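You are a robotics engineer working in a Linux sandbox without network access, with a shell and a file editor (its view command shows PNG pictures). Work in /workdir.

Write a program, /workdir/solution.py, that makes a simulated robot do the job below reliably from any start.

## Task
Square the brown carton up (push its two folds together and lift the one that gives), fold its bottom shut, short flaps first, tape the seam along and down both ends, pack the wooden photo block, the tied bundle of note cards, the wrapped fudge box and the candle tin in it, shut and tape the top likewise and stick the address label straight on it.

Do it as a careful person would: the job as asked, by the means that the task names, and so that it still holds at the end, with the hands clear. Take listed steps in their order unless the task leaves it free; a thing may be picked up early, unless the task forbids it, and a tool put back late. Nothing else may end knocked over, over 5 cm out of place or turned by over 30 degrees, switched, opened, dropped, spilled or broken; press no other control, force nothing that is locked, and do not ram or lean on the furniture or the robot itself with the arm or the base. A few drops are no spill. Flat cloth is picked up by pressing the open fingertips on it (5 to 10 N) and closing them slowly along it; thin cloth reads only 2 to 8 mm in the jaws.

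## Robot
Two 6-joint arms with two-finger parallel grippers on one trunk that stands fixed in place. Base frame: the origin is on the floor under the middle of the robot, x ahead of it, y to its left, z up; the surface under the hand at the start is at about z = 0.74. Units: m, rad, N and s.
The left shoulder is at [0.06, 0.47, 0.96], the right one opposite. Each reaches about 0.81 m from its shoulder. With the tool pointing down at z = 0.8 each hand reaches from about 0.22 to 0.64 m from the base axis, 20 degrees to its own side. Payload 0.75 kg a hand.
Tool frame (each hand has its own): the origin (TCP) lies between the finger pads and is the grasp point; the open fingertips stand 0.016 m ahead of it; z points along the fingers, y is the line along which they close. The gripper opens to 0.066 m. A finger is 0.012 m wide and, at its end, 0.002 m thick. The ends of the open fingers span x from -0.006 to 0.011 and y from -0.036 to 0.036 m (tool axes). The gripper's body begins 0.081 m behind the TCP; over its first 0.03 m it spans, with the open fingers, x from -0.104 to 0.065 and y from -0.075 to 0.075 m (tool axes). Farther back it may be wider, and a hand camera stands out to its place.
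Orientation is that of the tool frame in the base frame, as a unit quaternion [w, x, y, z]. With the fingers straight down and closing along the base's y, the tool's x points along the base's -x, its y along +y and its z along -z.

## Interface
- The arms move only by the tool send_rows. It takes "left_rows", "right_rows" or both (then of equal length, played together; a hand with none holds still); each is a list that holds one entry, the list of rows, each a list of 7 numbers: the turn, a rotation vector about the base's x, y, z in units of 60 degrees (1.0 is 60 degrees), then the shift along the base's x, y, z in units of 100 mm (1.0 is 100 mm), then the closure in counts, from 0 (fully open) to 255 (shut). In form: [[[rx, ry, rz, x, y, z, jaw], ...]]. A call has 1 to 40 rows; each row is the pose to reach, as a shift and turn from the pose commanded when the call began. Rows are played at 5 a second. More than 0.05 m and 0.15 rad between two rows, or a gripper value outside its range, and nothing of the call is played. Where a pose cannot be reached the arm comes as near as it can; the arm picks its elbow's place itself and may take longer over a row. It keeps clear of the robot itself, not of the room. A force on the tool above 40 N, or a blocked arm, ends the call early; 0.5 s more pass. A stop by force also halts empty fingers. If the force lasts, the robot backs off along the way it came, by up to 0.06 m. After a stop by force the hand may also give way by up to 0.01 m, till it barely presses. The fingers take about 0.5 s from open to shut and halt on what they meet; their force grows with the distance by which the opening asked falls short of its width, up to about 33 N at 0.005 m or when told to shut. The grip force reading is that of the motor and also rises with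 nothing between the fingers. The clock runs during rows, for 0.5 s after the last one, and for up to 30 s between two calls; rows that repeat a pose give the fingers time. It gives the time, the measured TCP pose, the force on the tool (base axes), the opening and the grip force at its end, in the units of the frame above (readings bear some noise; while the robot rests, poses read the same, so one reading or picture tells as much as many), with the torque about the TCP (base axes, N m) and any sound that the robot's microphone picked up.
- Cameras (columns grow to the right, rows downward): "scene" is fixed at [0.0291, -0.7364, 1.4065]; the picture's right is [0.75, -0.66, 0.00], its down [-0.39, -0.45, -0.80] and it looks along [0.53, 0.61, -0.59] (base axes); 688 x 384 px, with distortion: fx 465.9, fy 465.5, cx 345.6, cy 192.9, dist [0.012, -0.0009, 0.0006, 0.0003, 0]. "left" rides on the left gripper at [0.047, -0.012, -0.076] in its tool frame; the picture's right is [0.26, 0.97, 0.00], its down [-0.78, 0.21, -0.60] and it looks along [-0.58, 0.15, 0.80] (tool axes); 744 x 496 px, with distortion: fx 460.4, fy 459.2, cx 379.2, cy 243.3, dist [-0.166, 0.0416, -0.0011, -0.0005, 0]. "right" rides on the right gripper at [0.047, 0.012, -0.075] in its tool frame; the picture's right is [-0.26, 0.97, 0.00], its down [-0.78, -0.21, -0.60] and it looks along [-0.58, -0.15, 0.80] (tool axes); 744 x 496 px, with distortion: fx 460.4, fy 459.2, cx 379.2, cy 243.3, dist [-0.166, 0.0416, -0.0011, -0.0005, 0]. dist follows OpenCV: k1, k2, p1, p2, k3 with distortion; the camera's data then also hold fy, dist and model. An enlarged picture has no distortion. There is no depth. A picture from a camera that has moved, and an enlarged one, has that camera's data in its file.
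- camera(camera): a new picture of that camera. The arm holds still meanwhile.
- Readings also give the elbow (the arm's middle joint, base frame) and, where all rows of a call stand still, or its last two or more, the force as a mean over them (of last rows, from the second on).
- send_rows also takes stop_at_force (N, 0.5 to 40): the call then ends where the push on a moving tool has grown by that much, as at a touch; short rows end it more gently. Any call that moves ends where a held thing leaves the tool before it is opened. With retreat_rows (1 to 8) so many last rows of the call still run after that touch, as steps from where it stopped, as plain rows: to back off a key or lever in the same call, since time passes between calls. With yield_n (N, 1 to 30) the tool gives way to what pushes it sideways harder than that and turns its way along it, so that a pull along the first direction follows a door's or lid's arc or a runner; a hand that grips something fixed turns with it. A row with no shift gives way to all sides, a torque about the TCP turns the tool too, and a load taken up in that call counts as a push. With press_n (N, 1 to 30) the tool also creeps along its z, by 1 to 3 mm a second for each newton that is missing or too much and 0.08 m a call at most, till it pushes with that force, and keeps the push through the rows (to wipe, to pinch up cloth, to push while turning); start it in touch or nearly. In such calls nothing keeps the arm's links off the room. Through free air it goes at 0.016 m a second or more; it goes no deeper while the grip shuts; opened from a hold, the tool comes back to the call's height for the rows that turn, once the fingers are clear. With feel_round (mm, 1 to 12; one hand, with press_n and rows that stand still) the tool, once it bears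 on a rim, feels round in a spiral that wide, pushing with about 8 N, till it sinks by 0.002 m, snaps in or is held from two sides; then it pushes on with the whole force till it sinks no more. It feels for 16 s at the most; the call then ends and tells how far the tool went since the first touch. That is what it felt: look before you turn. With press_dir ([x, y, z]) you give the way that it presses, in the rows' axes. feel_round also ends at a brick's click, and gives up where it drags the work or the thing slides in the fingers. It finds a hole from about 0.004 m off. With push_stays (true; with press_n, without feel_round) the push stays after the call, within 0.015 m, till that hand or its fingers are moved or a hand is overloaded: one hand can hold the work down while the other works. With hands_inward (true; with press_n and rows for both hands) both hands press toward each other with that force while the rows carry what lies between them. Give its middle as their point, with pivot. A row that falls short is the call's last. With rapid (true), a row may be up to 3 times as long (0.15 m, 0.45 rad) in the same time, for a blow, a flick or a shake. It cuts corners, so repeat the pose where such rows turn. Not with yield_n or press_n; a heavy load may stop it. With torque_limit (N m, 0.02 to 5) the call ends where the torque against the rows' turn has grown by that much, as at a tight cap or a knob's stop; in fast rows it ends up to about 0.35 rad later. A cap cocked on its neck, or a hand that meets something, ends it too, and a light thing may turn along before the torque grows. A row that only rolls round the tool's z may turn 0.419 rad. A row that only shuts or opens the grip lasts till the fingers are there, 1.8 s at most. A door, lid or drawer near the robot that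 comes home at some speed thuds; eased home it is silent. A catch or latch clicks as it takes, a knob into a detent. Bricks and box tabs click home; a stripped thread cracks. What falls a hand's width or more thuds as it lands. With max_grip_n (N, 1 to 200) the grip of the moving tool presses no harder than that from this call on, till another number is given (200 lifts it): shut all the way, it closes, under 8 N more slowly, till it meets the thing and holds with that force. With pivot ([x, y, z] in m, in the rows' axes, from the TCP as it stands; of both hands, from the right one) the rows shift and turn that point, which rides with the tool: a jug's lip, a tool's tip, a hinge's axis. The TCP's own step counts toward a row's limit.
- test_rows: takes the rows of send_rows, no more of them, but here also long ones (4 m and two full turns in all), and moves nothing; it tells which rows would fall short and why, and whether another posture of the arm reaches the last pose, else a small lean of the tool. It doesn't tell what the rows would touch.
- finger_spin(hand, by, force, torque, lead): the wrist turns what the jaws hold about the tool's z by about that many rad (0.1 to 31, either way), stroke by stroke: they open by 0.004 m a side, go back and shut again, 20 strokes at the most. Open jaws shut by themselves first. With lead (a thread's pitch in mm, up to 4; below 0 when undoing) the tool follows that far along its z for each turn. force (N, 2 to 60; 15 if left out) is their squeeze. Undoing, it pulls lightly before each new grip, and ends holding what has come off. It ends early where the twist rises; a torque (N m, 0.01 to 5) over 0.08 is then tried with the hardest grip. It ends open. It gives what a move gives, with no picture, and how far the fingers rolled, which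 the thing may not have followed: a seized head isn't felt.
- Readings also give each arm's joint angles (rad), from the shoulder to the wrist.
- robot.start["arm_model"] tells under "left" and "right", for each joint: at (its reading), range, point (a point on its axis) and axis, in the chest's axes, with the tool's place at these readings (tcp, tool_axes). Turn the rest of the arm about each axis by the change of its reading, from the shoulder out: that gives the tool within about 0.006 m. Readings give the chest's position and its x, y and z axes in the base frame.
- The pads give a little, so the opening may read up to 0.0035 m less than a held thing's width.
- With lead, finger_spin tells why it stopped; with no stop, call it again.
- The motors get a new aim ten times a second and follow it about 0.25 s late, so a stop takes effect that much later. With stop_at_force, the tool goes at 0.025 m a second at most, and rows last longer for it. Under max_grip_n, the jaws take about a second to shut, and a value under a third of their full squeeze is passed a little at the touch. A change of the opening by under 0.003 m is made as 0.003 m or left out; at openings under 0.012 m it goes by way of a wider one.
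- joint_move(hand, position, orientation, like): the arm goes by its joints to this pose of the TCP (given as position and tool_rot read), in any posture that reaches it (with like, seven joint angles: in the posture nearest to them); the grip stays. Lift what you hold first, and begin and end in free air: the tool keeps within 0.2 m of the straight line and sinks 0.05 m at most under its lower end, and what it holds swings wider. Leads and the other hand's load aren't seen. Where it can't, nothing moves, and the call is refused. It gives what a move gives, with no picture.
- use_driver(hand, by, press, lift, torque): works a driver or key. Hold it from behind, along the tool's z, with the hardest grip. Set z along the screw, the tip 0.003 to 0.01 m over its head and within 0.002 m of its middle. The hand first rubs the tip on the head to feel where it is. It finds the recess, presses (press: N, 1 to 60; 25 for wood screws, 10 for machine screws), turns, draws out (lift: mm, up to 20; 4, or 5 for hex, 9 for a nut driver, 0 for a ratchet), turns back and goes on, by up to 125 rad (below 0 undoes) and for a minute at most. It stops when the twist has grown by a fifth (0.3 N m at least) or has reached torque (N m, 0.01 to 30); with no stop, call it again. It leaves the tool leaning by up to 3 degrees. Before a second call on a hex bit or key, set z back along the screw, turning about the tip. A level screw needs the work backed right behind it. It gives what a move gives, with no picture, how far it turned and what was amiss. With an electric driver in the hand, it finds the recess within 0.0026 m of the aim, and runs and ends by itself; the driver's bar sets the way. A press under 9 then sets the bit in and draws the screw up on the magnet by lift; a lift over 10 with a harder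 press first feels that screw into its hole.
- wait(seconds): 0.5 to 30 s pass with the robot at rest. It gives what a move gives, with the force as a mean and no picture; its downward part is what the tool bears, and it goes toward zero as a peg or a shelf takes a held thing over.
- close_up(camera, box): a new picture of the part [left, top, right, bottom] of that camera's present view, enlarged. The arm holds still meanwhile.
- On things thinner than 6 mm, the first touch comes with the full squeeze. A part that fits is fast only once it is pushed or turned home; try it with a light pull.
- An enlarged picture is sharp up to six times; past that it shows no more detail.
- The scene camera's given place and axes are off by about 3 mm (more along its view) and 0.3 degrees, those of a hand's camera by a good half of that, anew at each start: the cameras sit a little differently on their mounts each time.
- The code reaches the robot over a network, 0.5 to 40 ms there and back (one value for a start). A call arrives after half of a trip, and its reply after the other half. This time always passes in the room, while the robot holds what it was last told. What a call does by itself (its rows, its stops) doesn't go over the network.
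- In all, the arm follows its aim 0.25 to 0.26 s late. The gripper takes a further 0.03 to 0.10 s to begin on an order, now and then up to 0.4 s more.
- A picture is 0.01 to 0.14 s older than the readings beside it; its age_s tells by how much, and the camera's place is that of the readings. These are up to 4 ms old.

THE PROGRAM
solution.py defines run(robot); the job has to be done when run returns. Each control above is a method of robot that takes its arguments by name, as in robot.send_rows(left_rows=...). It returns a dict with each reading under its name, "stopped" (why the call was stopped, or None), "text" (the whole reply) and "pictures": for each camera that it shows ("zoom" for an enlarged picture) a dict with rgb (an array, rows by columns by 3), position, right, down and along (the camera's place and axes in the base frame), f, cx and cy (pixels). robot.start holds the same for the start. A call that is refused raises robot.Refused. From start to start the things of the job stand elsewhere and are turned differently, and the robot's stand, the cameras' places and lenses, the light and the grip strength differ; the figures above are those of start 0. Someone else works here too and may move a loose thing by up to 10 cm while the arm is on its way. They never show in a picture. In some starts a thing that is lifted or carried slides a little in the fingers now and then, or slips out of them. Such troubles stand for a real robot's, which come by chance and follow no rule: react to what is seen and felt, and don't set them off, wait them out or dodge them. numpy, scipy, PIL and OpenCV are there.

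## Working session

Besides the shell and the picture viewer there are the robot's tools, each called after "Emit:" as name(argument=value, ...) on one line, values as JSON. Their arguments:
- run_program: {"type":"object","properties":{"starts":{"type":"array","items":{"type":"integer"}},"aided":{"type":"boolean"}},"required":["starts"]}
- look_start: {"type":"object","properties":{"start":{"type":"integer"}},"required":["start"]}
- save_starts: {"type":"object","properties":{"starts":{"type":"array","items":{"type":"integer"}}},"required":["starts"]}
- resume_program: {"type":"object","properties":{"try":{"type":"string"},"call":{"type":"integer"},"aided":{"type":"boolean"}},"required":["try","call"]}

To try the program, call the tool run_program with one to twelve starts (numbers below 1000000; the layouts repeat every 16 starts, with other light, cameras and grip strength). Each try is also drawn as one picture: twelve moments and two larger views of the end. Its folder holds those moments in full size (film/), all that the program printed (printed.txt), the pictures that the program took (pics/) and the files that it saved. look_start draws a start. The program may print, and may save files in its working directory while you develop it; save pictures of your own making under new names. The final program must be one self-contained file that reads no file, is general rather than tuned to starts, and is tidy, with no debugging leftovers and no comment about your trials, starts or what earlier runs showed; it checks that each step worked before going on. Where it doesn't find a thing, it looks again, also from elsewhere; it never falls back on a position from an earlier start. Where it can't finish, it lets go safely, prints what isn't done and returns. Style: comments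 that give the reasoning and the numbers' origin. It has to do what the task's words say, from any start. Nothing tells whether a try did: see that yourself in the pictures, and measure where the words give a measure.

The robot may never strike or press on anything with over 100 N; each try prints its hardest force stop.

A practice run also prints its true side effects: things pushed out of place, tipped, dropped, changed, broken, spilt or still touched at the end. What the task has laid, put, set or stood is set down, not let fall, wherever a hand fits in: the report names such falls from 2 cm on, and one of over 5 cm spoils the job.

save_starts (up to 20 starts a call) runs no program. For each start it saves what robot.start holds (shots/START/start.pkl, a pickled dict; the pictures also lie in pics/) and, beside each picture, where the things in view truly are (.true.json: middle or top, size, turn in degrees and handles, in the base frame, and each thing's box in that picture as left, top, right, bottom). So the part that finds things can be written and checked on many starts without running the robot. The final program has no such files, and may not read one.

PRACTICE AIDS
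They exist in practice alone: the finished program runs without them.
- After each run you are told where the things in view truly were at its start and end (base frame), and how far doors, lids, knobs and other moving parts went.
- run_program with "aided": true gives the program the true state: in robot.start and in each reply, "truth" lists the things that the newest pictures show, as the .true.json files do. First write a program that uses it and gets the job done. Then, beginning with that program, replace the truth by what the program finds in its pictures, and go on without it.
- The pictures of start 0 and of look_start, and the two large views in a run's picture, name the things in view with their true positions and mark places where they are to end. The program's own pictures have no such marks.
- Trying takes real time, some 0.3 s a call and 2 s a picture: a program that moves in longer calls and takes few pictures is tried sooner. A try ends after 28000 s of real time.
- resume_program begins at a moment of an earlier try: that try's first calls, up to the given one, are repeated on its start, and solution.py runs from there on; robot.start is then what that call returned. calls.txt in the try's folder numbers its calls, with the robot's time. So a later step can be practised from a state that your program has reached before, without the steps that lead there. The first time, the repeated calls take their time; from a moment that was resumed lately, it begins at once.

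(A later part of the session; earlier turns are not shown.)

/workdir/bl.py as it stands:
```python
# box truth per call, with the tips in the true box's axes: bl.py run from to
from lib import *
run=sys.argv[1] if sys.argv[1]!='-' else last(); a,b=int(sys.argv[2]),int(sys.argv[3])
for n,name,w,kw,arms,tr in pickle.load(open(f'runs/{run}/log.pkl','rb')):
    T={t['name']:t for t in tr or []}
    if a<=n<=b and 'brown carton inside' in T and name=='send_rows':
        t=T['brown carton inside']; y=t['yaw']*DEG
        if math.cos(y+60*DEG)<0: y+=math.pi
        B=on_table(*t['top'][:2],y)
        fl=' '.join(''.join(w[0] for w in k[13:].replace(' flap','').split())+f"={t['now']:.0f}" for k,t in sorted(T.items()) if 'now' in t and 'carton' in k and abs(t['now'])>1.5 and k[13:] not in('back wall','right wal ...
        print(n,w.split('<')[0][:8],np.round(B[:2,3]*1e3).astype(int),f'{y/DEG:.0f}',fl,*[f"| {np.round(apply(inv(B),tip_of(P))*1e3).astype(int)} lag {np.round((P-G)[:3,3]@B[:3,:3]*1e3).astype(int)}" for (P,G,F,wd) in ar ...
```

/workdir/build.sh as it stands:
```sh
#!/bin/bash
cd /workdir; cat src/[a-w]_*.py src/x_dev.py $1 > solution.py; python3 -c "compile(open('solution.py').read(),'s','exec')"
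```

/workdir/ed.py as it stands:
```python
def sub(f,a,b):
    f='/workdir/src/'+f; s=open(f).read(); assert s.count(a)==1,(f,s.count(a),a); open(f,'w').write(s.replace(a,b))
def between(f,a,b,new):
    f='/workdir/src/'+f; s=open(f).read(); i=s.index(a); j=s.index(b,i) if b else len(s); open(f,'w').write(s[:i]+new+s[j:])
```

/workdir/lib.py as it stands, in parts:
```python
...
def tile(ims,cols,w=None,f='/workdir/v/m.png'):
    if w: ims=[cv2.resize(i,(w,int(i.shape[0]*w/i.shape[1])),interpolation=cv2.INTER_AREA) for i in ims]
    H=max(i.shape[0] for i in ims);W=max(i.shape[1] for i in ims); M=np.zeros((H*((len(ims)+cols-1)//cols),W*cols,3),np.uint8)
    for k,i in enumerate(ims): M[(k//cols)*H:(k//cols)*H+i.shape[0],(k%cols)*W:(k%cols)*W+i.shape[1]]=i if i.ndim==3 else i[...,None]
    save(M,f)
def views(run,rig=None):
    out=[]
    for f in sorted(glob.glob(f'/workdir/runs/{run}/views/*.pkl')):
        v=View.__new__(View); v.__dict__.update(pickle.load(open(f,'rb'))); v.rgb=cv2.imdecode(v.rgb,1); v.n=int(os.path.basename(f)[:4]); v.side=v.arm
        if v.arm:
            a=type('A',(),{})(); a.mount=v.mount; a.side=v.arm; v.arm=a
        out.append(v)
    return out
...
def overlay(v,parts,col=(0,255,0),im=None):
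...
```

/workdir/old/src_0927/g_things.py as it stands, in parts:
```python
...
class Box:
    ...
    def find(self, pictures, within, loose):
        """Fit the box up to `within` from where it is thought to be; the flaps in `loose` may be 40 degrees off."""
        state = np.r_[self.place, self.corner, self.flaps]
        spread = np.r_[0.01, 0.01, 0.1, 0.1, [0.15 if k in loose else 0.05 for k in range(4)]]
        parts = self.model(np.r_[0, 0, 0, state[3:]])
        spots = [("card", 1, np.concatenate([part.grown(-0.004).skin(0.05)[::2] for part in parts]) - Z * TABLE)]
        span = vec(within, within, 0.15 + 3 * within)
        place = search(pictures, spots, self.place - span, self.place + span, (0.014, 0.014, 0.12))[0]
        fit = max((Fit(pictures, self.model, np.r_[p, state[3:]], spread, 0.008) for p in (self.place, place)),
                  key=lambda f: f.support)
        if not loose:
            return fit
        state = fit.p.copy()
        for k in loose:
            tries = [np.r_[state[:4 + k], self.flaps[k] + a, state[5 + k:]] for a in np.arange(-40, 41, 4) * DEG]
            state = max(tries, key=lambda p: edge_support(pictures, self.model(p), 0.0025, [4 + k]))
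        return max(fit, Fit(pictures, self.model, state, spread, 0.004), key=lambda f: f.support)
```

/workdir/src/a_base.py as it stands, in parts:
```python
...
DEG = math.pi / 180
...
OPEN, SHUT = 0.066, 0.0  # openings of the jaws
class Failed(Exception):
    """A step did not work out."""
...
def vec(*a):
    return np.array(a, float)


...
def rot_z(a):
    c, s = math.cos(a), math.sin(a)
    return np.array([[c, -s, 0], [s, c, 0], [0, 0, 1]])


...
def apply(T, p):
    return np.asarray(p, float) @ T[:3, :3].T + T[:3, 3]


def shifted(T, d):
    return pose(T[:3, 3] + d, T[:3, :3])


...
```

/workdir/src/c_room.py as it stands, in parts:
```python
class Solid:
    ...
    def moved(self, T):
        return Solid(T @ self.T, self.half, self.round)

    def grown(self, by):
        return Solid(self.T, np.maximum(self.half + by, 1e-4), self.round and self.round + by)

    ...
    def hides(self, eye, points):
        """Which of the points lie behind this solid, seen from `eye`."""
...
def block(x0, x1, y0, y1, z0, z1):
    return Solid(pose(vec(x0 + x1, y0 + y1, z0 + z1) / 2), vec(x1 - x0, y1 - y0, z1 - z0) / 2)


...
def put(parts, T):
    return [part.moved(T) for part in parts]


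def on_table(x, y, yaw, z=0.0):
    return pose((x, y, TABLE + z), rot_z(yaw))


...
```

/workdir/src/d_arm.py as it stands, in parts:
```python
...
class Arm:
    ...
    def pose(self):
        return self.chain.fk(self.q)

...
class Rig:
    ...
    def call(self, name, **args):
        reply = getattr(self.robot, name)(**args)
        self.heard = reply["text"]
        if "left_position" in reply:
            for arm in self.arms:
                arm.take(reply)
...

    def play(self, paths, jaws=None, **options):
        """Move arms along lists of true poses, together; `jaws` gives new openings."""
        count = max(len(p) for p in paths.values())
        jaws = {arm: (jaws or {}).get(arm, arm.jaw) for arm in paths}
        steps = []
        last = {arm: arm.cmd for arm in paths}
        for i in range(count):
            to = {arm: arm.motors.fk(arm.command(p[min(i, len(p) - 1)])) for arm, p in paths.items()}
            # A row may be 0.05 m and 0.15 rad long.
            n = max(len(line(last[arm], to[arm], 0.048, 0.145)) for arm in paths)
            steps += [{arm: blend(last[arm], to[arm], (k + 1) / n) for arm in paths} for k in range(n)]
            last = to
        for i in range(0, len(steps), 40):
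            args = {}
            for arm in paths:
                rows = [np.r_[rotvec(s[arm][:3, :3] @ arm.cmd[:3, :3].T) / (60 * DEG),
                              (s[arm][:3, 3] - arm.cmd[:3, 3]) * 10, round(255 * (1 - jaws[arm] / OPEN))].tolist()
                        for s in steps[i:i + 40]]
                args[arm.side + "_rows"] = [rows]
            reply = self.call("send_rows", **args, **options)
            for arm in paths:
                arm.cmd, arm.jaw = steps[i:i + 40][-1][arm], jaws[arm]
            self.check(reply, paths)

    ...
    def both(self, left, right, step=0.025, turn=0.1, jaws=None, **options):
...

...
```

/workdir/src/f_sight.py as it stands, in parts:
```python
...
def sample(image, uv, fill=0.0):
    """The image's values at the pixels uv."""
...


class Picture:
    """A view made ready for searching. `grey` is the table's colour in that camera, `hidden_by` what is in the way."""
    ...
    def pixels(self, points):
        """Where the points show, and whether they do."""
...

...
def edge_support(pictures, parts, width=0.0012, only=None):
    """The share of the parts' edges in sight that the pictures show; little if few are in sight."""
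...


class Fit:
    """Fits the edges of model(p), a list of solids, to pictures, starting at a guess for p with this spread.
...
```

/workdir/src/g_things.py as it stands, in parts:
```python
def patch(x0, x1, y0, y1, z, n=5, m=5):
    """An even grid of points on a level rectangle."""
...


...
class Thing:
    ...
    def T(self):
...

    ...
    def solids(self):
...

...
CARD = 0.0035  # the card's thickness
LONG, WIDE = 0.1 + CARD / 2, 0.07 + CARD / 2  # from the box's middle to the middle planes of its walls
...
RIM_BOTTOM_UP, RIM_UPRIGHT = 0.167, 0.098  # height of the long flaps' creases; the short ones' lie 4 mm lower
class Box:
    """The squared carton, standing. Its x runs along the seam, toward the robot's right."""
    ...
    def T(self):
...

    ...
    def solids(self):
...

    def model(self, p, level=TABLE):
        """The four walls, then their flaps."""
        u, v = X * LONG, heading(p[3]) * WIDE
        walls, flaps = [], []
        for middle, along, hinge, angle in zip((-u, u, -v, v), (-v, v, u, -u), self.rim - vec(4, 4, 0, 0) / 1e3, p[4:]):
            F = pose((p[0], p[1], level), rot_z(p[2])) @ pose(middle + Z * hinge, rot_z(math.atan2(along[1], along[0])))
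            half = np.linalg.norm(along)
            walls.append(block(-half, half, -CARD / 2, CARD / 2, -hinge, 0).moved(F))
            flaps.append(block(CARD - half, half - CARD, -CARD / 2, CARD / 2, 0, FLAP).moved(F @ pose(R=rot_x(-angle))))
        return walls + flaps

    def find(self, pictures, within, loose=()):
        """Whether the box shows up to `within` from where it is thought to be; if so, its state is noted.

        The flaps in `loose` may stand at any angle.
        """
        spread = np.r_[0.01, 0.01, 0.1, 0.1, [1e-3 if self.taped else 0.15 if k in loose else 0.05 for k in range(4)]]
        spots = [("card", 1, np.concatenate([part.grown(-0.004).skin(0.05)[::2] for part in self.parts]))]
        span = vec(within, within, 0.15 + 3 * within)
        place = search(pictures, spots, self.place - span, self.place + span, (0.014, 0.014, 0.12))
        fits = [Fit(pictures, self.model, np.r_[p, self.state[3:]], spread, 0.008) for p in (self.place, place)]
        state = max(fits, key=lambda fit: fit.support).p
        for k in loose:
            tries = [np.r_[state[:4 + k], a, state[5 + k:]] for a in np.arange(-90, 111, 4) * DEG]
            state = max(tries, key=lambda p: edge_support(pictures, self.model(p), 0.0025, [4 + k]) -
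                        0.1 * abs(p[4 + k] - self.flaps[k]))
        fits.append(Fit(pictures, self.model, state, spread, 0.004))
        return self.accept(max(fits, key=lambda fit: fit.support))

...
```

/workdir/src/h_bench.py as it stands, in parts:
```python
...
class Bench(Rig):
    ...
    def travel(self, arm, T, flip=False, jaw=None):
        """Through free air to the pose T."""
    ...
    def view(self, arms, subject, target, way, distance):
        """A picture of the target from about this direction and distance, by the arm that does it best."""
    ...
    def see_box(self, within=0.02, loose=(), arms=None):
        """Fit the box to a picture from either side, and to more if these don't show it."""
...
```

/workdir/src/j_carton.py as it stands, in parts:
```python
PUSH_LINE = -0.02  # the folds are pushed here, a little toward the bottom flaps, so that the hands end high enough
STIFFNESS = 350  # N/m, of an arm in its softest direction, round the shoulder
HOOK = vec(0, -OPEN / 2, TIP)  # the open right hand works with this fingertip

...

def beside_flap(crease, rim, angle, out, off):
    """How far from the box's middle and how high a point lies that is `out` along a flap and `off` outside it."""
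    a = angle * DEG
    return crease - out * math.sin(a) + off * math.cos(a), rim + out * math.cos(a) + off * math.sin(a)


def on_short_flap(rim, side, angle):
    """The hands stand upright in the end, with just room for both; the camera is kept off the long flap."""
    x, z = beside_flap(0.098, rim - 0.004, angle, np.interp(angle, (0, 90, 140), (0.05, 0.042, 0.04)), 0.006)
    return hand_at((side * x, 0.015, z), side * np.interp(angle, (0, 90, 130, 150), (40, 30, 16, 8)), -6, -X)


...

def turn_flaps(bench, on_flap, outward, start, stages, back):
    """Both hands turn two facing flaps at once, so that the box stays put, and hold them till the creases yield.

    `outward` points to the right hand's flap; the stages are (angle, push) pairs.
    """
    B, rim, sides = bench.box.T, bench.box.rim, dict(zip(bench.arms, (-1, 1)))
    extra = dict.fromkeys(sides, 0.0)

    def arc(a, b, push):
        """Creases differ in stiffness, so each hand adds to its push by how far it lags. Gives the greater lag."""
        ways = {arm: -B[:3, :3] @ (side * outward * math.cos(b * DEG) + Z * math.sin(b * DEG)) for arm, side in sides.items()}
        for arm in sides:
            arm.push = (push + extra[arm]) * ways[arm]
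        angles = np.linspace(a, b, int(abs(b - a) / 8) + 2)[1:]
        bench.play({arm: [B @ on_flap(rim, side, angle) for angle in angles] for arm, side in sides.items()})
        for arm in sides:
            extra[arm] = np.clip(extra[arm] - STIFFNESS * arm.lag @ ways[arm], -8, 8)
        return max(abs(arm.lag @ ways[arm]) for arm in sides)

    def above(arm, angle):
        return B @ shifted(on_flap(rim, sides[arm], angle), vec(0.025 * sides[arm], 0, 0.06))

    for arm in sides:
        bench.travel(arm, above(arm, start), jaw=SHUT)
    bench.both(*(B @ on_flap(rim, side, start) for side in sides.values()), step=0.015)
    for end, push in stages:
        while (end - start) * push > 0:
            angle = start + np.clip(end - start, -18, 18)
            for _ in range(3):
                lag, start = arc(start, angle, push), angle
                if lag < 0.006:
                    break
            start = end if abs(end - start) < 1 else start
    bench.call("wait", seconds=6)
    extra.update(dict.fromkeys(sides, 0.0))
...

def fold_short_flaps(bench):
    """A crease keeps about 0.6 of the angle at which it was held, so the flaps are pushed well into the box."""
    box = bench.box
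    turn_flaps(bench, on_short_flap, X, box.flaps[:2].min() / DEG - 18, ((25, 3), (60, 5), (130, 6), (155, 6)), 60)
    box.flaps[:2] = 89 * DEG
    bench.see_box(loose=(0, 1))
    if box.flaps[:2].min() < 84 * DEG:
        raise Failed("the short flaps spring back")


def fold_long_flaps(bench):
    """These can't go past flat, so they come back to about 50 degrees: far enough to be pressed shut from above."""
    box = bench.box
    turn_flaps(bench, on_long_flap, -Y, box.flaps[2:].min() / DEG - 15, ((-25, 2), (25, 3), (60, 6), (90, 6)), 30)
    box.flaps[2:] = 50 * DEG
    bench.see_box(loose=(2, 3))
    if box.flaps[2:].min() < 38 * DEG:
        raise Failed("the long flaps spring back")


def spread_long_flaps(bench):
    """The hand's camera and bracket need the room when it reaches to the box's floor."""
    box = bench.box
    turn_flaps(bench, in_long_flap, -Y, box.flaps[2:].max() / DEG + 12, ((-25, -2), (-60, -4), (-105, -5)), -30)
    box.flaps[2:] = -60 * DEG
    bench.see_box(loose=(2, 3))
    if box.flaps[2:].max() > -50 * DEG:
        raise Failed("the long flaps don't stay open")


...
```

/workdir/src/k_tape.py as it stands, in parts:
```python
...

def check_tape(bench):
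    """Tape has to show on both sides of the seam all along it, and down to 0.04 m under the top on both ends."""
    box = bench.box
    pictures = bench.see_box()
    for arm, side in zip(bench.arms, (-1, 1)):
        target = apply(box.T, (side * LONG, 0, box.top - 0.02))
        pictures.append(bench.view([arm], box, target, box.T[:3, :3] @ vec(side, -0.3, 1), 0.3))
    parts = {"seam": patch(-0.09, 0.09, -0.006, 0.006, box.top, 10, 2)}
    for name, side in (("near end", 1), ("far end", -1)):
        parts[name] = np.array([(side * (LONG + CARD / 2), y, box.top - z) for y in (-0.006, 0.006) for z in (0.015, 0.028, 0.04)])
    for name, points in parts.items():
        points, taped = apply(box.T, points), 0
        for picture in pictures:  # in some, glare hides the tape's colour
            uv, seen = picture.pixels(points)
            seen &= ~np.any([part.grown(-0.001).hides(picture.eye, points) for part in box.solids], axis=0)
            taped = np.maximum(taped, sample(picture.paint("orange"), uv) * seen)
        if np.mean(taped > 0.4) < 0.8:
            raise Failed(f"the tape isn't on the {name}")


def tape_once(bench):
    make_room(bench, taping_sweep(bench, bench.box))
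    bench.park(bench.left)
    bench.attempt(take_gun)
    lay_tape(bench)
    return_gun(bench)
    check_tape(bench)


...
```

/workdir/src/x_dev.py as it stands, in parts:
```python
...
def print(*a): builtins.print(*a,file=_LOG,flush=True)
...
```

```bash
cd /workdir && export OMP_NUM_THREADS=1 OPENBLAS_NUM_THREADS=1; python bl.py 065_start9 222 238 | grep -v view; echo;  python bl.py 065_start8 240 262 | grep -v view; sed -n 1,38p src/d_arm.py; grep -n "def hand_at" -A12 src/*.py
```

```text
222 turn_fla [353 -21] -47 lb=91 lw=87 rb=92 | [-76 111 294] lag [-59   5   8] | [  11 -133  384] lag [ 0 -1  0]
223 turn_fla [353 -21] -47 lb=91 lw=87 rb=92 | [-19  97 288] lag [-1  0  0] | [  11 -133  384] lag [ 0 -1  0]
224 turn_fla [353 -21] -47 lb=91 lw=87 rb=92 | [-20  97 276] lag [-2  1 -2] | [  11 -133  384] lag [ 0 -1  0]
225 turn_fla [353 -21] -47 lb=91 lw=87 rb=92 | [-20  98 273] lag [-1  2 -5] | [  11 -133  384] lag [ 0 -1  0]
226 turn_fla [353 -21] -47 lb=91 lw=87 rb=92 | [-20  99 272] lag [-1  2 -6] | [  39 -122  252] lag [  2 -35 -24]
227 turn_fla [353 -21] -47 lb=91 lw=87 rb=92 | [-20  99 272] lag [-1  2 -6] | [ 31 -85 276] lag [-1  0 -2]
228 turn_fla [353 -21] -47 lb=91 lw=87 rb=92 | [-20  99 272] lag [-2  2 -6] | [ 31 -85 277] lag [-2  1 -1]
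229 turn_fla [353 -21] -47 lb=91 lw=87 rb=92 | [  6  96 218] lag [-1  0  0] | [  8 -85 216] lag [ 0  1 -2]
230 arc [356 -18] -49 bb=13 fb=19 lb=91 lw=87 rb=92 | [  5  70 216] lag [-1 17 -3] | [  7 -53 216] lag [-2 -3 -3]
231 arc [355 -19] -49 bb=57 fb=60 lb=89 lw=87 rb=89 | [  5  40 195] lag [ 1 13 -4] | [  6 -25 195] lag [-4 -3 -4]
232 arc [354 -20] -49 bb=90 fb=90 ft=2 lb=90 lw=89 rb=90 | [  1  31 170] lag [ 2 13 -3] | [  6 -14 170] lag [-9 -5 -3]
234 arc [353 -21] -49 bb=52 fb=52 ft=2 lb=88 lw=88 rb=89 | [  4  52 216] lag [-1  0 -2] | [ 10 -41 216] lag [ 1  0 -2]
235 turn_fla [353 -21] -49 bb=52 fb=52 ft=2 lb=88 lw=88 rb=89 | [-21  53 277] lag [-1  1 -1] | [ 33 -40 277] lag [-1  0  0]

243 turn_fla [396 -58] -47 lb=92 lw=87 rb=93 | [-103   77  272] lag [-58 -26 -13] | [  12 -134  388] lag [ 0 -1  1]
244 turn_fla [396 -58] -47 lb=92 lw=87 rb=93 | [-45  94 287] lag [-1 -1 -1] | [  12 -134  388] lag [ 0 -1  1]
245 turn_fla [396 -58] -47 lb=92 lw=87 rb=93 | [-20  94 278] lag [ 0 -1  0] | [  12 -134  388] lag [ 0 -1  1]
246 turn_fla [396 -58] -47 lb=92 lw=87 rb=93 | [-20  94 277] lag [ 0 -1  0] | [  12 -134  388] lag [ 0 -1  1]
247 turn_fla [396 -58] -47 lb=92 lw=87 rb=93 | [-19  94 278] lag [ 1 -1  0] | [  46 -118  256] lag [ 10 -30 -20]
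248 turn_fla [396 -58] -47 lb=92 lw=87 rb=93 | [-19  93 278] lag [ 1 -1  0] | [ 31 -87 277] lag [ 0  0 -1]
249 turn_fla [396 -58] -47 lb=92 lw=87 rb=93 | [-19  93 278] lag [ 1 -1  0] | [ 31 -87 277] lag [ 0  1 -1]
250 turn_fla [396 -58] -47 lb=92 lw=87 rb=93 | [  6  94 220] lag [ 0 -1  2] | [  5 -87 217] lag [-1  0 -1]
251 arc [400 -53] -49 bb=13 bt=3 fb=16 lb=92 lw=87 rb=93 | [  5  68 218] lag [ 0 19 -1] | [  7 -57 217] lag [-2 -3 -2]
252 arc [399 -54] -49 bb=55 fb=59 ft=2 lb=90 lw=87 rb=89 | [  6  39 198] lag [ 2 15 -2] | [  6 -28 195] lag [-3 -3 -5]
253 arc [401 -53] -49 bb=90 bt=2 fb=90 lb=90 lw=89 rb=90 | [  0  27 170] lag [ 2 16 -3] | [  7 -18 171] lag [-7 -1 -2]
255 arc [398 -55] -48 bb=52 fb=52 lb=89 lw=87 rb=89 | [  6  45 216] lag [ 1 -2 -2] | [  6 -46 216] lag [-2  1 -1]
256 turn_fla [398 -55] -48 bb=52 fb=52 lb=89 lw=87 rb=89 | [-20  47 274] lag [ 0  0 -3] | [ 32 -45 276] lag [ 0  1 -2]


# A soft joint comes to rest short of its aim: by its friction (rad, against the way it last moved) and by its
# share of the weight (rad per N m). Both are this arm type's figures, from commanded against read angles.
FRICTION_LAG = vec(4.3, 11.0, 9.3, 3.5, 2.7, 5.5) * 1e-3
WEIGHT_LAG = vec(0.0, 2.0, 2.1, 12.0, 7.7, 0.0) * 1e-3
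SOFTNESS = vec(13.5, 4.0, 4.5, 13.0, 6.0, 50.0) * 1e-3  # rad per N m that a joint gives under a push


def at_tip(p, R):
    """The tool pose that puts the fingertips at p."""
    return pose(p - R[:, 2] * TIP, R)


def tip_of(T):
    return T[:3, 3] + T[:3, 2] * TIP


def hand_at(p, toward_x, toward_y, closing):
    """The fingertips at p, pointing down, with the hand leaning toward x and y by these angles (degrees)."""
    return at_tip(vec(*p), aim(-vec(math.tan(toward_x * DEG), math.tan(toward_y * DEG), 1), closing))


def joint_gap(a, b):
    """The length of a move by the joints; the first three carry the hand farther."""
    return np.abs((b - a) * vec(1.6, 1.6, 1.6, 1, 1, 1)).max(-1)


def joint_line(a, b, step=0.12):
    """Joint angles from a (left out) to b, by default in steps that fit a row each."""
    return np.linspace(a, b, max(1, math.ceil(joint_gap(a, b) / step)) + 1)[1:]


def quaternion(R):
    x, y, z, w = Rotation.from_matrix(R).as_quat()
    return [float(w), float(x), float(y), float(z)]


src/d_arm.py:19:def hand_at(p, toward_x, toward_y, closing):
src/d_arm.py-20-    """The fingertips at p, pointing down, with the hand leaning toward x and y by these angles (degrees)."""
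src/d_arm.py-21-    return at_tip(vec(*p), aim(-vec(math.tan(toward_x * DEG), math.tan(toward_y * DEG), 1), closing))
src/d_arm.py-22-
src/d_arm.py-23-
src/d_arm.py-24-def joint_gap(a, b):
src/d_arm.py-25-    """The length of a move by the joints; the first three carry the hand farther."""
src/d_arm.py-26-    return np.abs((b - a) * vec(1.6, 1.6, 1.6, 1, 1, 1)).max(-1)
src/d_arm.py-27-
src/d_arm.py-28-
src/d_arm.py-29-def joint_line(a, b, step=0.12):
src/d_arm.py-30-    """Joint angles from a (left out) to b, by default in steps that fit a row each."""
src/d_arm.py-31-    return np.linspace(a, b, max(1, math.ceil(joint_gap(a, b) / step)) + 1)[1:]
```

```bash
cd /workdir && python - <<'E'
from ed import *
between('j_carton.py',"def turn_flaps(","def fold_short_flaps",'''def turn_flaps(bench, on_flap, outward, start, stages, back):
    """Both hands turn two facing flaps at once, so that the box stays put, and hold them till the creases yield.

    `outward` points to the right hand's flap; the stages are (angle, push) pairs, a row each. They are played in one
    quick go: an open box that is squeezed end to end for some seconds creeps out of square and slips away.
    """
    B, rim, sides = bench.box.T, bench.box.rim, dict(zip(bench.arms, (-1, 1)))

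    def arc(stages):
        paths = {arm: [B @ on_flap(rim, side, a) for a, _ in stages] for arm, side in sides.items()}
        pushes = {arm: [-push * B[:3, :3] @ (side * outward * math.cos(a * DEG) + Z * math.sin(a * DEG))
                        for a, push in stages] for arm, side in sides.items()}
        bench.play(paths, pushes=pushes)

    def above(arm, angle):
        return B @ shifted(on_flap(rim, sides[arm], angle), vec(0.025 * sides[arm], 0, 0.06))

    for arm in sides:
        bench.travel(arm, above(arm, start), jaw=SHUT)
    bench.both(*(B @ on_flap(rim, side, start) for side in sides.values()), step=0.015)
    arc([(a, push) for a, push in stages if (a - start) * push > 0])
    bench.call("wait", seconds=6)
    arc([(a, 0) for a in np.linspace(stages[-1][0], back, 11)[1:]])
    bench.both(*(above(arm, back) for arm in sides))


''')
sub('j_carton.py',"box.flaps[:2].min() / DEG - 18, ((25, 3), (60, 5), (130, 6), (155, 6)), 60)","box.flaps[:2].min() / DEG - 16, SHORT_FOLD, 60)")
sub('j_carton.py',"box.flaps[2:].min() / DEG - 15, ((-25, 2), (25, 3), (60, 6), (90, 6)), 30)","box.flaps[2:].min() / DEG - 15, LONG_FOLD, 30)")
sub('j_carton.py',"box.flaps[2:].max() / DEG + 12, ((-25, -2), (-60, -4), (-105, -5)), -30)","box.flaps[2:].max() / DEG + 12, SPREAD, -30)")
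sub('j_carton.py',"def beside_flap(",'''# The flaps' angles, and the pushes that their creases take there at 0.05 m out.
SHORT_FOLD = [(0, 1), (16, 6), (33, 8), (50, 9), (67, 9), (84, 8), (98, 7), (110, 6), (122, 6), (134, 6), (145, 6), (155, 6)]
LONG_FOLD = [(-55, 2), (-45, 5), (-33, 6), (-20, 6), (-5, 6), (10, 6), (25, 8), (40, 9), (55, 10), (68, 9), (80, 8), (90, 6)]
SPREAD = [(0, -1), (-13, -5), (-26, -7), (-39, -7), (-52, -7), (-65, -7), (-78, -7), (-90, -6), (-98, -6), (-105, -5)]


def beside_flap(''')
sub('j_carton.py',"np.interp(angle, (0, 90, 140), (0.05, 0.042, 0.04))","np.interp(angle, (45, 90, 140), (0.056, 0.042, 0.04))")
sub('j_carton.py',"STIFFNESS = 350  # N/m, of an arm in its softest direction, round the shoulder\n","")
sub('d_arm.py','''    def play(self, paths, jaws=None, **options):
        """Move arms along lists of true poses, together; `jaws` gives new openings."""''','''    def play(self, paths, jaws=None, pushes=None, **options):
        """Move arms along lists of true poses, together; `jaws` gives new openings, `pushes` a push for each pose."""''')
sub('d_arm.py','''        for i in range(count):
            to =''','''        for i in range(count):
            for arm in pushes or ():
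                arm.push = pushes[arm][i]
            to =''')
sub('j_carton.py','''    arc([(a, push) for a, push in stages if (a - start) * push > 0])
''','''    # Up to where the flaps stand there is nothing to push yet.
    arc([(a, push * np.clip(abs(a - start) / 30 - 0.4, 0, 1)) for a, push in stages if (a - start) * push > 0])
''')
sub('j_carton.py',"SHORT_FOLD = [(0, 1), (16, 6)","SHORT_FOLD = [(0, 6), (16, 8)")
sub('j_carton.py',"LONG_FOLD = [(-55, 2), (-45, 5)","LONG_FOLD = [(-55, 5), (-45, 5)")
sub('j_carton.py',"SPREAD = [(0, -1), (-13, -5)","SPREAD = [(0, -5), (-13, -7)")
E
cat > /tmp/e.py <<'E'
RESUME=[('065_start11',6),('065_start0',6),('065_start9',7),('065_start8',6)]
STOP=8
E
./build.sh /tmp/e.py
```

```text
(no output)
```

Emit:
resume_program(try="065_start11", call=185, aided=true)

```text
start 11: the program ran to its end; ended at 962 s after 184 calls; force stops 0; side effects: none; picture: runs/074_start11/film.png
truly, at the start (base frame, m): brown carton middle [0.48, -0.063, 0.742], turned -69.0 degrees; wooden photo block middle [0.357, 0.183, 0.752], turned -88.0 degrees; brown carton inside top [0.441, -0.078, 0.813], turned -69.0 degrees; tied bundle of note cards middle [0.498, 0.123, 0.75], turned -100.0 degrees; wrapped fudge box middle [0.344, 0.267, 0.757], turned 54.0 degrees; candle tin middle [0.491, 0.306, 0.757], turned -110.0 degrees; address label middle [0.602, 0.214, 0.815], turned -98.0 degrees; brown carton left bottom flap middle [0.395, -0.064, 0.748], turned to 0.0 degrees (shut 90.0, open 0.0); brown carton front bottom flap middle [0.402, -0.093, 0.742], turned to 0.0 degrees (shut 90.0, open 0.0); brown carton left wall middle [0.469, -0.035, 0.748], turned to 2.0 degrees (shut 90.0, open 0.0); label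 feeder middle [0.628, 0.21, 0.777], turned -98.0 degrees; brown carton back bottom flap middle [0.452, -0.224, 0.751], turned to 0.0 degrees (shut 90.0, open 0.0); brown carton back wall middle [0.53, -0.194, 0.751], turned to 178.0 degrees (shut 90.0, open 0.0); brown carton left top flap middle [0.544, -0.007, 0.748], turned to 0.0 degrees (shut 90.0, open 0.0); brown carton front top flap middle [0.559, -0.034, 0.742], turned to 0.0 degrees (shut 90.0, open 0.0)
truly, at the end (base frame, m): brown carton middle [0.337, -0.13, 0.859], turned -46.0 degrees; wooden photo block middle [0.551, 0.369, 0.752], turned 91.0 degrees; brown carton inside top [0.389, -0.08, 0.901], turned -46.0 degrees; tied bundle of note cards middle [0.502, 0.225, 0.75], turned -90.0 degrees; wrapped fudge box middle [0.393, 0.352, 0.757], turned 57.0 degrees; candle tin middle [0.491, 0.306, 0.757], turned -110.0 degrees; address label middle [0.602, 0.214, 0.815], turned -98.0 degrees; brown carton left bottom flap middle [0.344, -0.034, 0.903], turned to 89.9 degrees (shut 90.0, open 0.0); brown carton right bottom flap middle [0.437, -0.128, 0.903], turned to 89.9 degrees (shut 90.0, open 0.0); brown carton left wall middle [0.32, -0.008, 0.859], turned to 88.1 degrees (shut 90.0, open 0.0); brown carton right wall middle [0.461, -0.155, 0.859], turned to 88.1 degrees (shut 90.0, open 0.0); brown carton front bottom flap middle [0.363, -0.105, 0.907], turned to 90.3 degrees (shut 90.0, open 0.0); brown carton back bottom flap middle [0.418, -0.058, 0.907], turned to 90.3 degrees (shut 90.0, open 0.0); red tape gun middle [0.499, -0.398, 0.769], turned 14.0 degrees; brown carton left top flap middle [0.32, -0.008, 0.779], turned to 0.0 degrees (shut 90.0, open 0.0); brown carton right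 top flap middle [0.461, -0.155, 0.779], turned to -0.0 degrees (shut 90.0, open 0.0)
truly, parts that move: brown carton left bottom flap turns from 90 (shut) to 0 (open) degrees: 0 at the start, 0 to 148.7 on the way, 89.9 at the end; brown carton front bottom flap turns from 90 (shut) to 0 (open) degrees: 0 at the start, 0 to 90.4 on the way, 90.3 at the end; brown carton left wall turns from 90 (shut) to 0 (open) degrees: 2 at the start, 2 to 89.8 on the way, 88.1 at the end; brown carton back bottom flap turns from 90 (shut) to 0 (open) degrees: 0 at the start, 0 to 90.3 on the way, 90.3 at the end; brown carton back wall turns from 90 (shut) to 0 (open) degrees: 178 at the start, 90.2 to 178 on the way, 91.9 at the end; brown carton left top flap turns from 90 (shut) to 0 (open) degrees: 0 at the start, 0 to 0 on the way, 0 at the end; brown carton front top flap turns from 90 (shut) to 0 (open) degrees: 0 at the start, -2.4 to 2.5 on the way, 1 at the end; brown carton right bottom flap turns from 90 (shut) to 0 (open) degrees: -0.6 at the start, -0.6 to 148 on the way, 89.9 at the end
```

```bash
cd /workdir && export OMP_NUM_THREADS=1 OPENBLAS_NUM_THREADS=1; cut -c1-200 runs/074_start11/out.txt; python bl.py 074_start11 190 215 | grep "arc"; python -c "
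from lib import *
vs=[v for v in views('074_start11') if 'check_tape' in v.where]
tile([v.rgb for v in vs],4,400)"
```

```text
[201]   saw box [ 0.388 -0.064] [-51.  89.  89.  89.   0.  -4.] sup 0.85 err [3.5 0.1] 0.4 | lb=89 lw=89 rb=88 @find<see_box<fold_short_flaps
[221]   saw box [ 0.385 -0.064] [-48.  88.  88.  90.  53.  52.] sup 0.88 err [4.5 0.4] -0.2 | bb=52 fb=52 lb=89 lw=88 rb=88 @find<see_box<fold_long_flaps
[222] spy  [  0.381  -0.064 -48.   ] bb=52 fb=52 lb=89 lw=88 rb=88
   shut_flaps done, cpu 8
== mark 7 call 222 t 556
[225]   saw tape gun [ 0.638 -0.396 15.662] sup 0.93 col 2.56 err [ 0.2 -2.6] -0.3 @confirm<take_gun<tape_once
[232]   right holds tape gun w=0.023
[240]   saw box [ 0.384 -0.064] [-48.  88.  88.  90.  53.  53.] sup 0.92 err [3.3 0.3] -0.3 | bb=52 fb=52 lb=89 lw=88 rb=88 @find<see_box<lay_tape
[246] ! ['heard: rip'] @ roll_tape<lay_tape
[273] ! ['heard: snap'] @ roll_tape<lay_tape
[293]   saw box [ 0.39 -0.07] [-47.  88.  90.  90.  90.  90.] sup 0.67 err [5. 0.] 0.3 | bb=90 fb=90 lb=90 lw=88 rb=90 @find<see_box<check_tape
[298] RETRY: the tape isn't on the near end
[302]   saw tape gun [ 0.646 -0.403 14.966] sup 0.94 col 2.59 err [ 0.5 -1.9] -0.0 @confirm<take_gun<tape_once
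[307]   right holds tape gun w=0.023
[315]   saw box [ 0.389 -0.069] [-47.  88.  90.  90.  90.  90.] sup 0.68 err [4.1 0.8] 0.4 | bb=90 fb=90 lb=90 lw=88 rb=90 @find<see_box<lay_tape
[322] ! ['heard: rip'] @ roll_tape<lay_tape
[344] ! ['heard: snap'] @ roll_tape<lay_tape
[364]   saw box [ 0.394 -0.079] [-46.  88.  90.  90.  90.  90.] sup 0.67 err [4.9 0.7] 0.3 | bb=90 fb=90 lb=90 lw=88 rb=90 @find<see_box<check_tape
[369] FAILED Failed("the tape isn't on the near end") ['tape_seam:2163', 'attempt:1406', 'tape_once:2159', 'check_tape:2150']
191 arc [385 -65] -51 lb=149 lw=89 rb=148 | [-77  17 127] lag [-1 -1 -2] | [ 77  22 130] lag [2 0 1]
193 arc [385 -64] -51 lb=89 lw=89 rb=88 | [-56  19 192] lag [ 0  1 -2] | [ 57  20 194] lag [-1  0  0]
210 arc [384 -62] -49 bb=90 bt=3 fb=90 ft=-2 lb=90 lw=90 rb=90 | [ -3  25 171] lag [ 1  9 -2] | [  3 -17 171] lag [-8 -5 -2]
212 arc [381 -64] -48 bb=52 fb=52 lb=89 lw=88 rb=88 | [  6  52 219] lag [-1  0  1] | [  3 -41 217] lag [ 0  0 -1]
```

View /workdir/v/m.png

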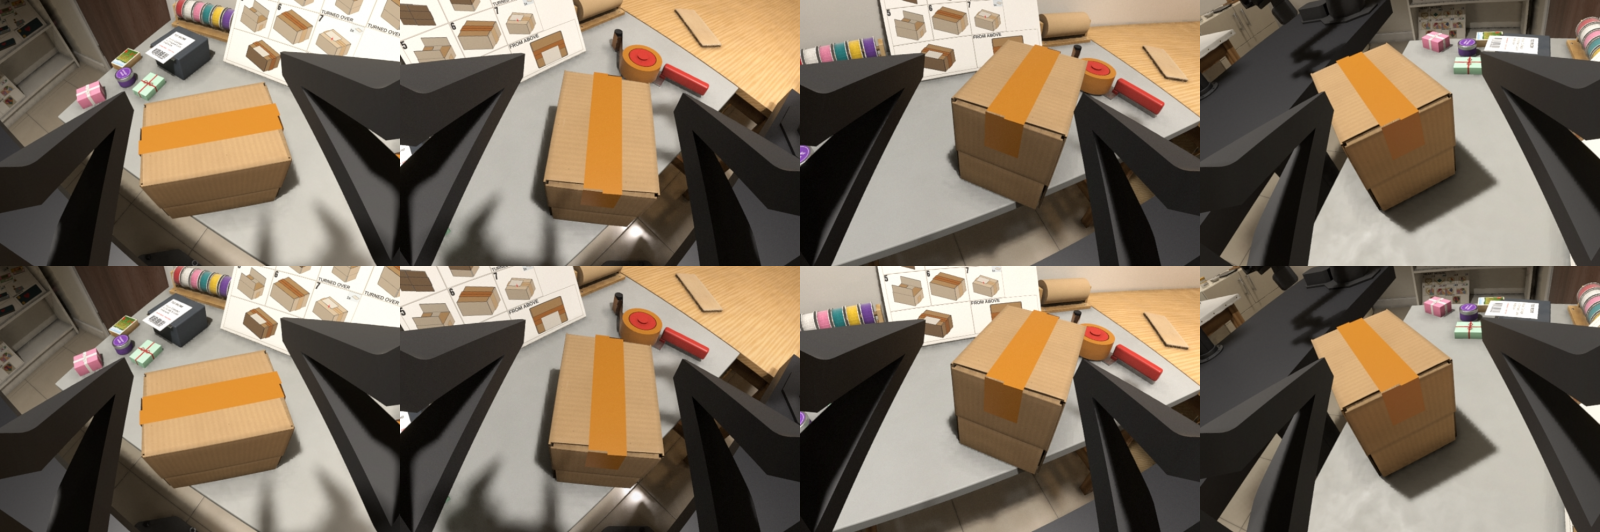

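```bash
cd /workdir && export OMP_NUM_THREADS=1 OPENBLAS_NUM_THREADS=1; cat > /tmp/c.py <<'E'
from lib import *
vs=[v for v in views('074_start11') if 'check_tape' in v.where][:4]
box=Box(vs[-1].box[0][:3],RIM_BOTTOM_UP,[90]*4); box.corner=vs[-1].box[0][3]; B=box.T
ps=[Picture(v,v.grey) for v in vs]
for p,s in ((ps[2],-1),(ps[3],1)):
    for y in (-.045,0,.045):
        uv,seen=p.pixels(apply(B,[(s*0.1035,y,box.top-z) for z in (.015,.028,.04,.05,.06,.07)])); c=sample(p.chroma,uv); print(s,y,np.round(np.linalg.norm(c,axis=1),2),np.round(np.arctan2(c[:,1],c[:,0])/DEG),np.round(sample(p.light,uv),1))
print([edge_support([p],box.solids) for p in ps])
u,v=LONG+CARD/2,WIDE+CARD/2
for parts in ([block(-u,u,-v,v,0,box.top)],[block(-u,u,-v,v,0,box.top-0.002)],box.parts[:4]):
    f=Fit(ps[:2],lambda p:put(parts,on_table(*p)),box.place,(0.01,0.01,0.1)); print(f.p,box.place,f.support)
tile([overlay(v,box.solids)[60:440,150:650] for v in vs[:2]],2,750)
E
PYTHONPATH=. python /tmp/c.py
```

```text
Traceback (most recent call last):
  File "/tmp/c.py", line 1, in <module>
    from lib import *
  File "/workdir/lib.py", line 3, in <module>
    for _f in sorted(glob.glob('/workdir/src/[a-w]_*.py')): exec(compile(open(_f).read(),_f,'exec'))
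                                                            ~~~~^^^^^^^^^^^^^^^^^^^^^^^^^^^^^^^^^^^^
  File "/workdir/src/a_base.py", line 8, in <module>
    import cv2
ModuleNotFoundError: No module named 'cv2'
```

View /workdir/v/m.png

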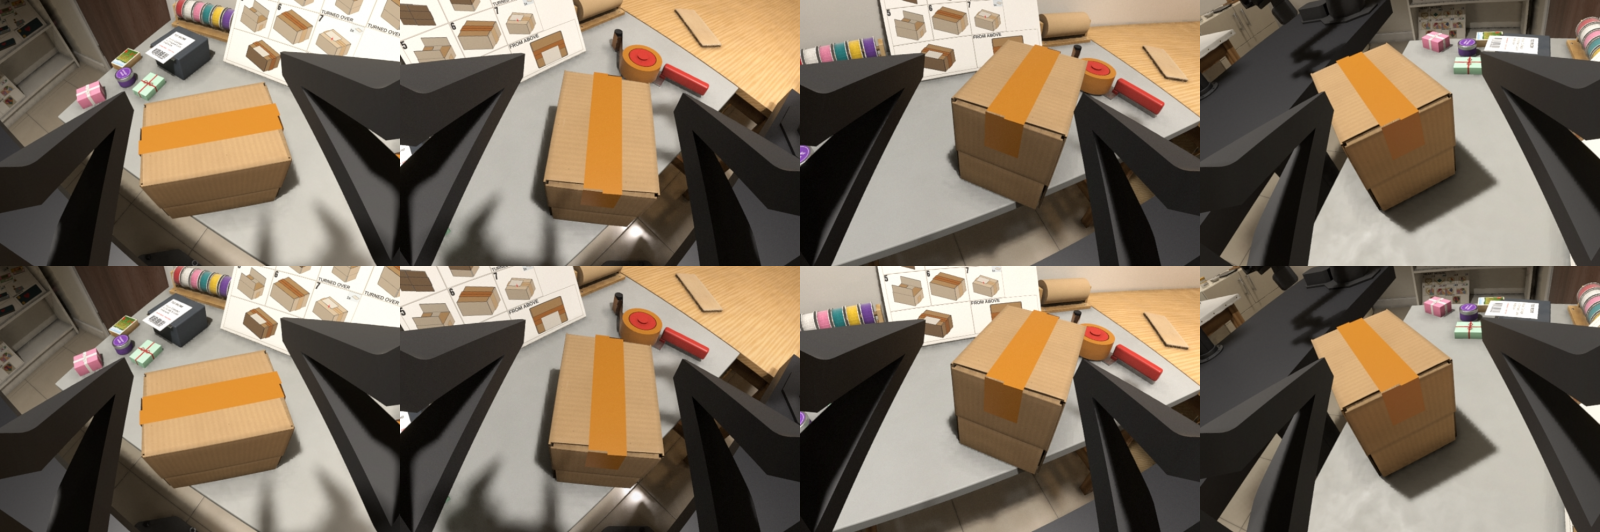

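```bash
cd /workdir && export OMP_NUM_THREADS=1 OPENBLAS_NUM_THREADS=1; python - < /tmp/c.py
```

```text
-1 -0.045 [0.37 0.37 0.38 0.39 0.38 0.38] [-53. -54. -55. -55. -55. -55.] [-0.7 -0.8 -0.8 -0.8 -0.8 -0.8]
-1 0 [0.87 0.88 0.86 0.85 0.78 0.39] [-61. -61. -60. -60. -59. -55.] [-0.9 -0.9 -0.9 -0.9 -0.9 -0.8]
-1 0.045 [0.38 0.38 0.39 0.4  0.39 0.4 ] [-54. -54. -55. -56. -54. -56.] [-0.7 -0.8 -0.7 -0.7 -0.8 -0.8]
1 -0.045 [0.49 0.49 0.49 0.48 0.47 0.47] [-55. -54. -54. -56. -56. -56.] [-0.2 -0.2 -0.2 -0.2 -0.2 -0.2]
1 0 [0.68 0.68 0.68 0.67 0.5  0.47] [-51. -51. -52. -53. -56. -56.] [-0.2 -0.2 -0.2 -0.2 -0.2 -0.2]
1 0.045 [0.48 0.47 0.46 0.47 0.47 0.46] [-54. -55. -56. -57. -57. -57.] [-0.1 -0.1 -0.1 -0.1 -0.1 -0.2]
[np.float64(0.6557954917960522), np.float64(0.6766217798345764), np.float64(0.6670375085414171), np.float64(0.45075679443660194)]
[ 0.3894 -0.0701 -0.817 ] [ 0.39  -0.07  -0.815] 0.7925660125341709
[ 0.3896 -0.0698 -0.8172] [ 0.39  -0.07  -0.815] 0.7700552558553484
[ 0.3901 -0.0699 -0.815 ] [ 0.39  -0.07  -0.815] 0.6064585105230754
```

View /workdir/v/m.png

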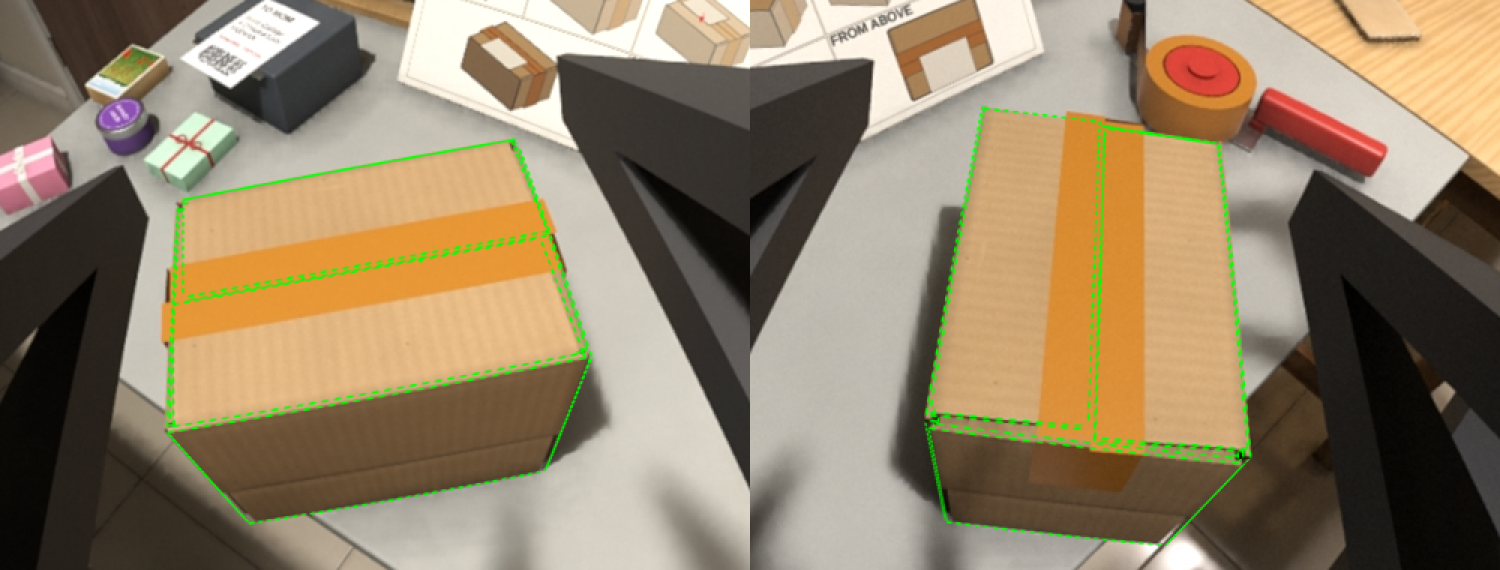

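```bash
cd /workdir && python - <<'E'
from ed import *
sub('g_things.py','''        """The four walls, then their flaps."""
''','''        """The four walls, then their flaps. Taped shut, it is one block."""
        if self.taped:
            u, v = LONG + CARD / 2, WIDE + CARD / 2
            return [block(-u, u, -v, v, 0, self.top).moved(pose((p[0], p[1], level), rot_z(p[2])))]
''')
sub('g_things.py',"[1e-3 if self.taped else 0.15 if k in loose","[0.15 if k in loose")
between('k_tape.py',"def check_tape","def tape_once",'''def check_tape(bench):
    """Tape has to show on both sides of the seam all along it, and down to 0.04 m under the top on both ends."""
    box = bench.box
    pictures = bench.see_box()
    parts = {"seam": patch(-0.09, 0.09, -0.006, 0.006, box.top, 10, 2)}
    for arm, side, name in zip(bench.arms, (-1, 1), ("far end", "near end")):
        parts[name] = vec(*[(side * (LONG + CARD / 2), y, box.top - z) for y in (-0.006, 0.006) for z in (0.015, 0.028, 0.04)])
        way = box.T[:3, :3] @ vec(1.3 * side, -0.3, 1)
        pictures.append(bench.view([arm], box, apply(box.T, parts[name].mean(0)), way, 0.3))
    for name, points in parts.items():
        taped = False
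        for picture in pictures:
            # The tape's colour is up to three times as deep as that of the card on either side; less where it glares.
            rows = apply(box.T, [points + y * Y for y in (0, -0.048, 0.048)])
            uv, seen = picture.pixels(rows)
            depth = np.linalg.norm(sample(picture.chroma, uv), axis=2)
            hidden = box.solids[0].grown(-0.001).hides(picture.eye, rows[0])
            taped = taped | (seen.all(0) & ~hidden & (depth[0] > 1.15 * depth[1:].max(0)))
        if taped.mean() < 0.8:
            raise Failed(f"the tape isn't on the {name}")


''')
E
cat > /tmp/e.py <<'E'
RESUME=[('074_start11',7)]
E
./build.sh /tmp/e.py
```

```text
(no output)
```

Emit:
resume_program(try="074_start11", call=222, aided=true)

```text
start 11: the program ran to its end; ended at 897 s after 125 calls; force stops 0; side effects: none; picture: runs/075_start11/film.png
truly, at the start (base frame, m): brown carton middle [0.48, -0.063, 0.742], turned -69.0 degrees; wooden photo block middle [0.357, 0.183, 0.752], turned -88.0 degrees; brown carton inside top [0.441, -0.078, 0.813], turned -69.0 degrees; tied bundle of note cards middle [0.498, 0.123, 0.75], turned -100.0 degrees; wrapped fudge box middle [0.344, 0.267, 0.757], turned 54.0 degrees; candle tin middle [0.491, 0.306, 0.757], turned -110.0 degrees; address label middle [0.602, 0.214, 0.815], turned -98.0 degrees; brown carton left bottom flap middle [0.395, -0.064, 0.748], turned to 0.0 degrees (shut 90.0, open 0.0); brown carton front bottom flap middle [0.402, -0.093, 0.742], turned to 0.0 degrees (shut 90.0, open 0.0); brown carton left wall middle [0.469, -0.035, 0.748], turned to 2.0 degrees (shut 90.0, open 0.0); label feeder middle [0.628, 0.21, 0.777], turned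 -98.0 degrees; brown carton back bottom flap middle [0.452, -0.224, 0.751], turned to 0.0 degrees (shut 90.0, open 0.0); brown carton back wall middle [0.53, -0.194, 0.751], turned to 178.0 degrees (shut 90.0, open 0.0); brown carton left top flap middle [0.544, -0.007, 0.748], turned to 0.0 degrees (shut 90.0, open 0.0); brown carton front top flap middle [0.559, -0.034, 0.742], turned to 0.0 degrees (shut 90.0, open 0.0)
truly, at the end (base frame, m): brown carton middle [0.248, -0.022, 0.853], turned -89.0 degrees; wooden photo block middle [0.551, 0.369, 0.752], turned 91.0 degrees; brown carton inside top [0.318, -0.02, 0.898], turned -89.0 degrees; tied bundle of note cards middle [0.502, 0.225, 0.75], turned -90.0 degrees; wrapped fudge box middle [0.393, 0.352, 0.757], turned 57.0 degrees; candle tin middle [0.491, 0.306, 0.757], turned -110.0 degrees; address label middle [0.602, 0.214, 0.815], turned -98.0 degrees; brown carton left bottom flap middle [0.315, 0.044, 0.9], turned to 89.9 degrees (shut 90.0, open 0.0); brown carton front bottom flap middle [0.281, -0.021, 0.903], turned to 90.2 degrees (shut 90.0, open 0.0); brown carton back bottom flap middle [0.354, -0.024, 0.906], turned to 90.2 degrees (shut 90.0, open 0.0); brown carton left wall middle [0.317, 0.079, 0.856], turned to 88.0 degrees (shut 90.0, open 0.0); brown carton right bottom flap middle [0.32, -0.089, 0.901], turned to 89.9 degrees (shut 90.0, open 0.0); brown carton back wall middle [0.391, -0.023, 0.859], turned to 92.0 degrees (shut 90.0, open 0.0); brown carton left top flap middle [0.32, 0.079, 0.776], turned to 0.0 degrees (shut 90.0, open 0.0); brown carton right wall middle [0.322, -0.124, 0.856], turned to 88.0 degrees (shut 90.0, open 0.0); brown carton right top flap middle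 [0.325, -0.124, 0.776], turned to 0.0 degrees (shut 90.0, open 0.0)
truly, parts that move: brown carton left bottom flap turns from 90 (shut) to 0 (open) degrees: 0 at the start, 0 to 148.7 on the way, 89.9 at the end; brown carton front bottom flap turns from 90 (shut) to 0 (open) degrees: 0 at the start, 0 to 90.4 on the way, 90.2 at the end; brown carton left wall turns from 90 (shut) to 0 (open) degrees: 2 at the start, 2 to 89.8 on the way, 88 at the end; brown carton back bottom flap turns from 90 (shut) to 0 (open) degrees: 0 at the start, 0 to 90.3 on the way, 90.2 at the end; brown carton back wall turns from 90 (shut) to 0 (open) degrees: 178 at the start, 90.2 to 178 on the way, 92 at the end; brown carton left top flap turns from 90 (shut) to 0 (open) degrees: 0 at the start, 0 to 0.1 on the way, 0 at the end; brown carton front top flap turns from 90 (shut) to 0 (open) degrees: 0 at the start, -2.4 to 1.2 on the way, 1 at the end; brown carton right bottom flap turns from 90 (shut) to 0 (open) degrees: -0.6 at the start, -0.6 to 148 on the way, 89.9 at the end
```

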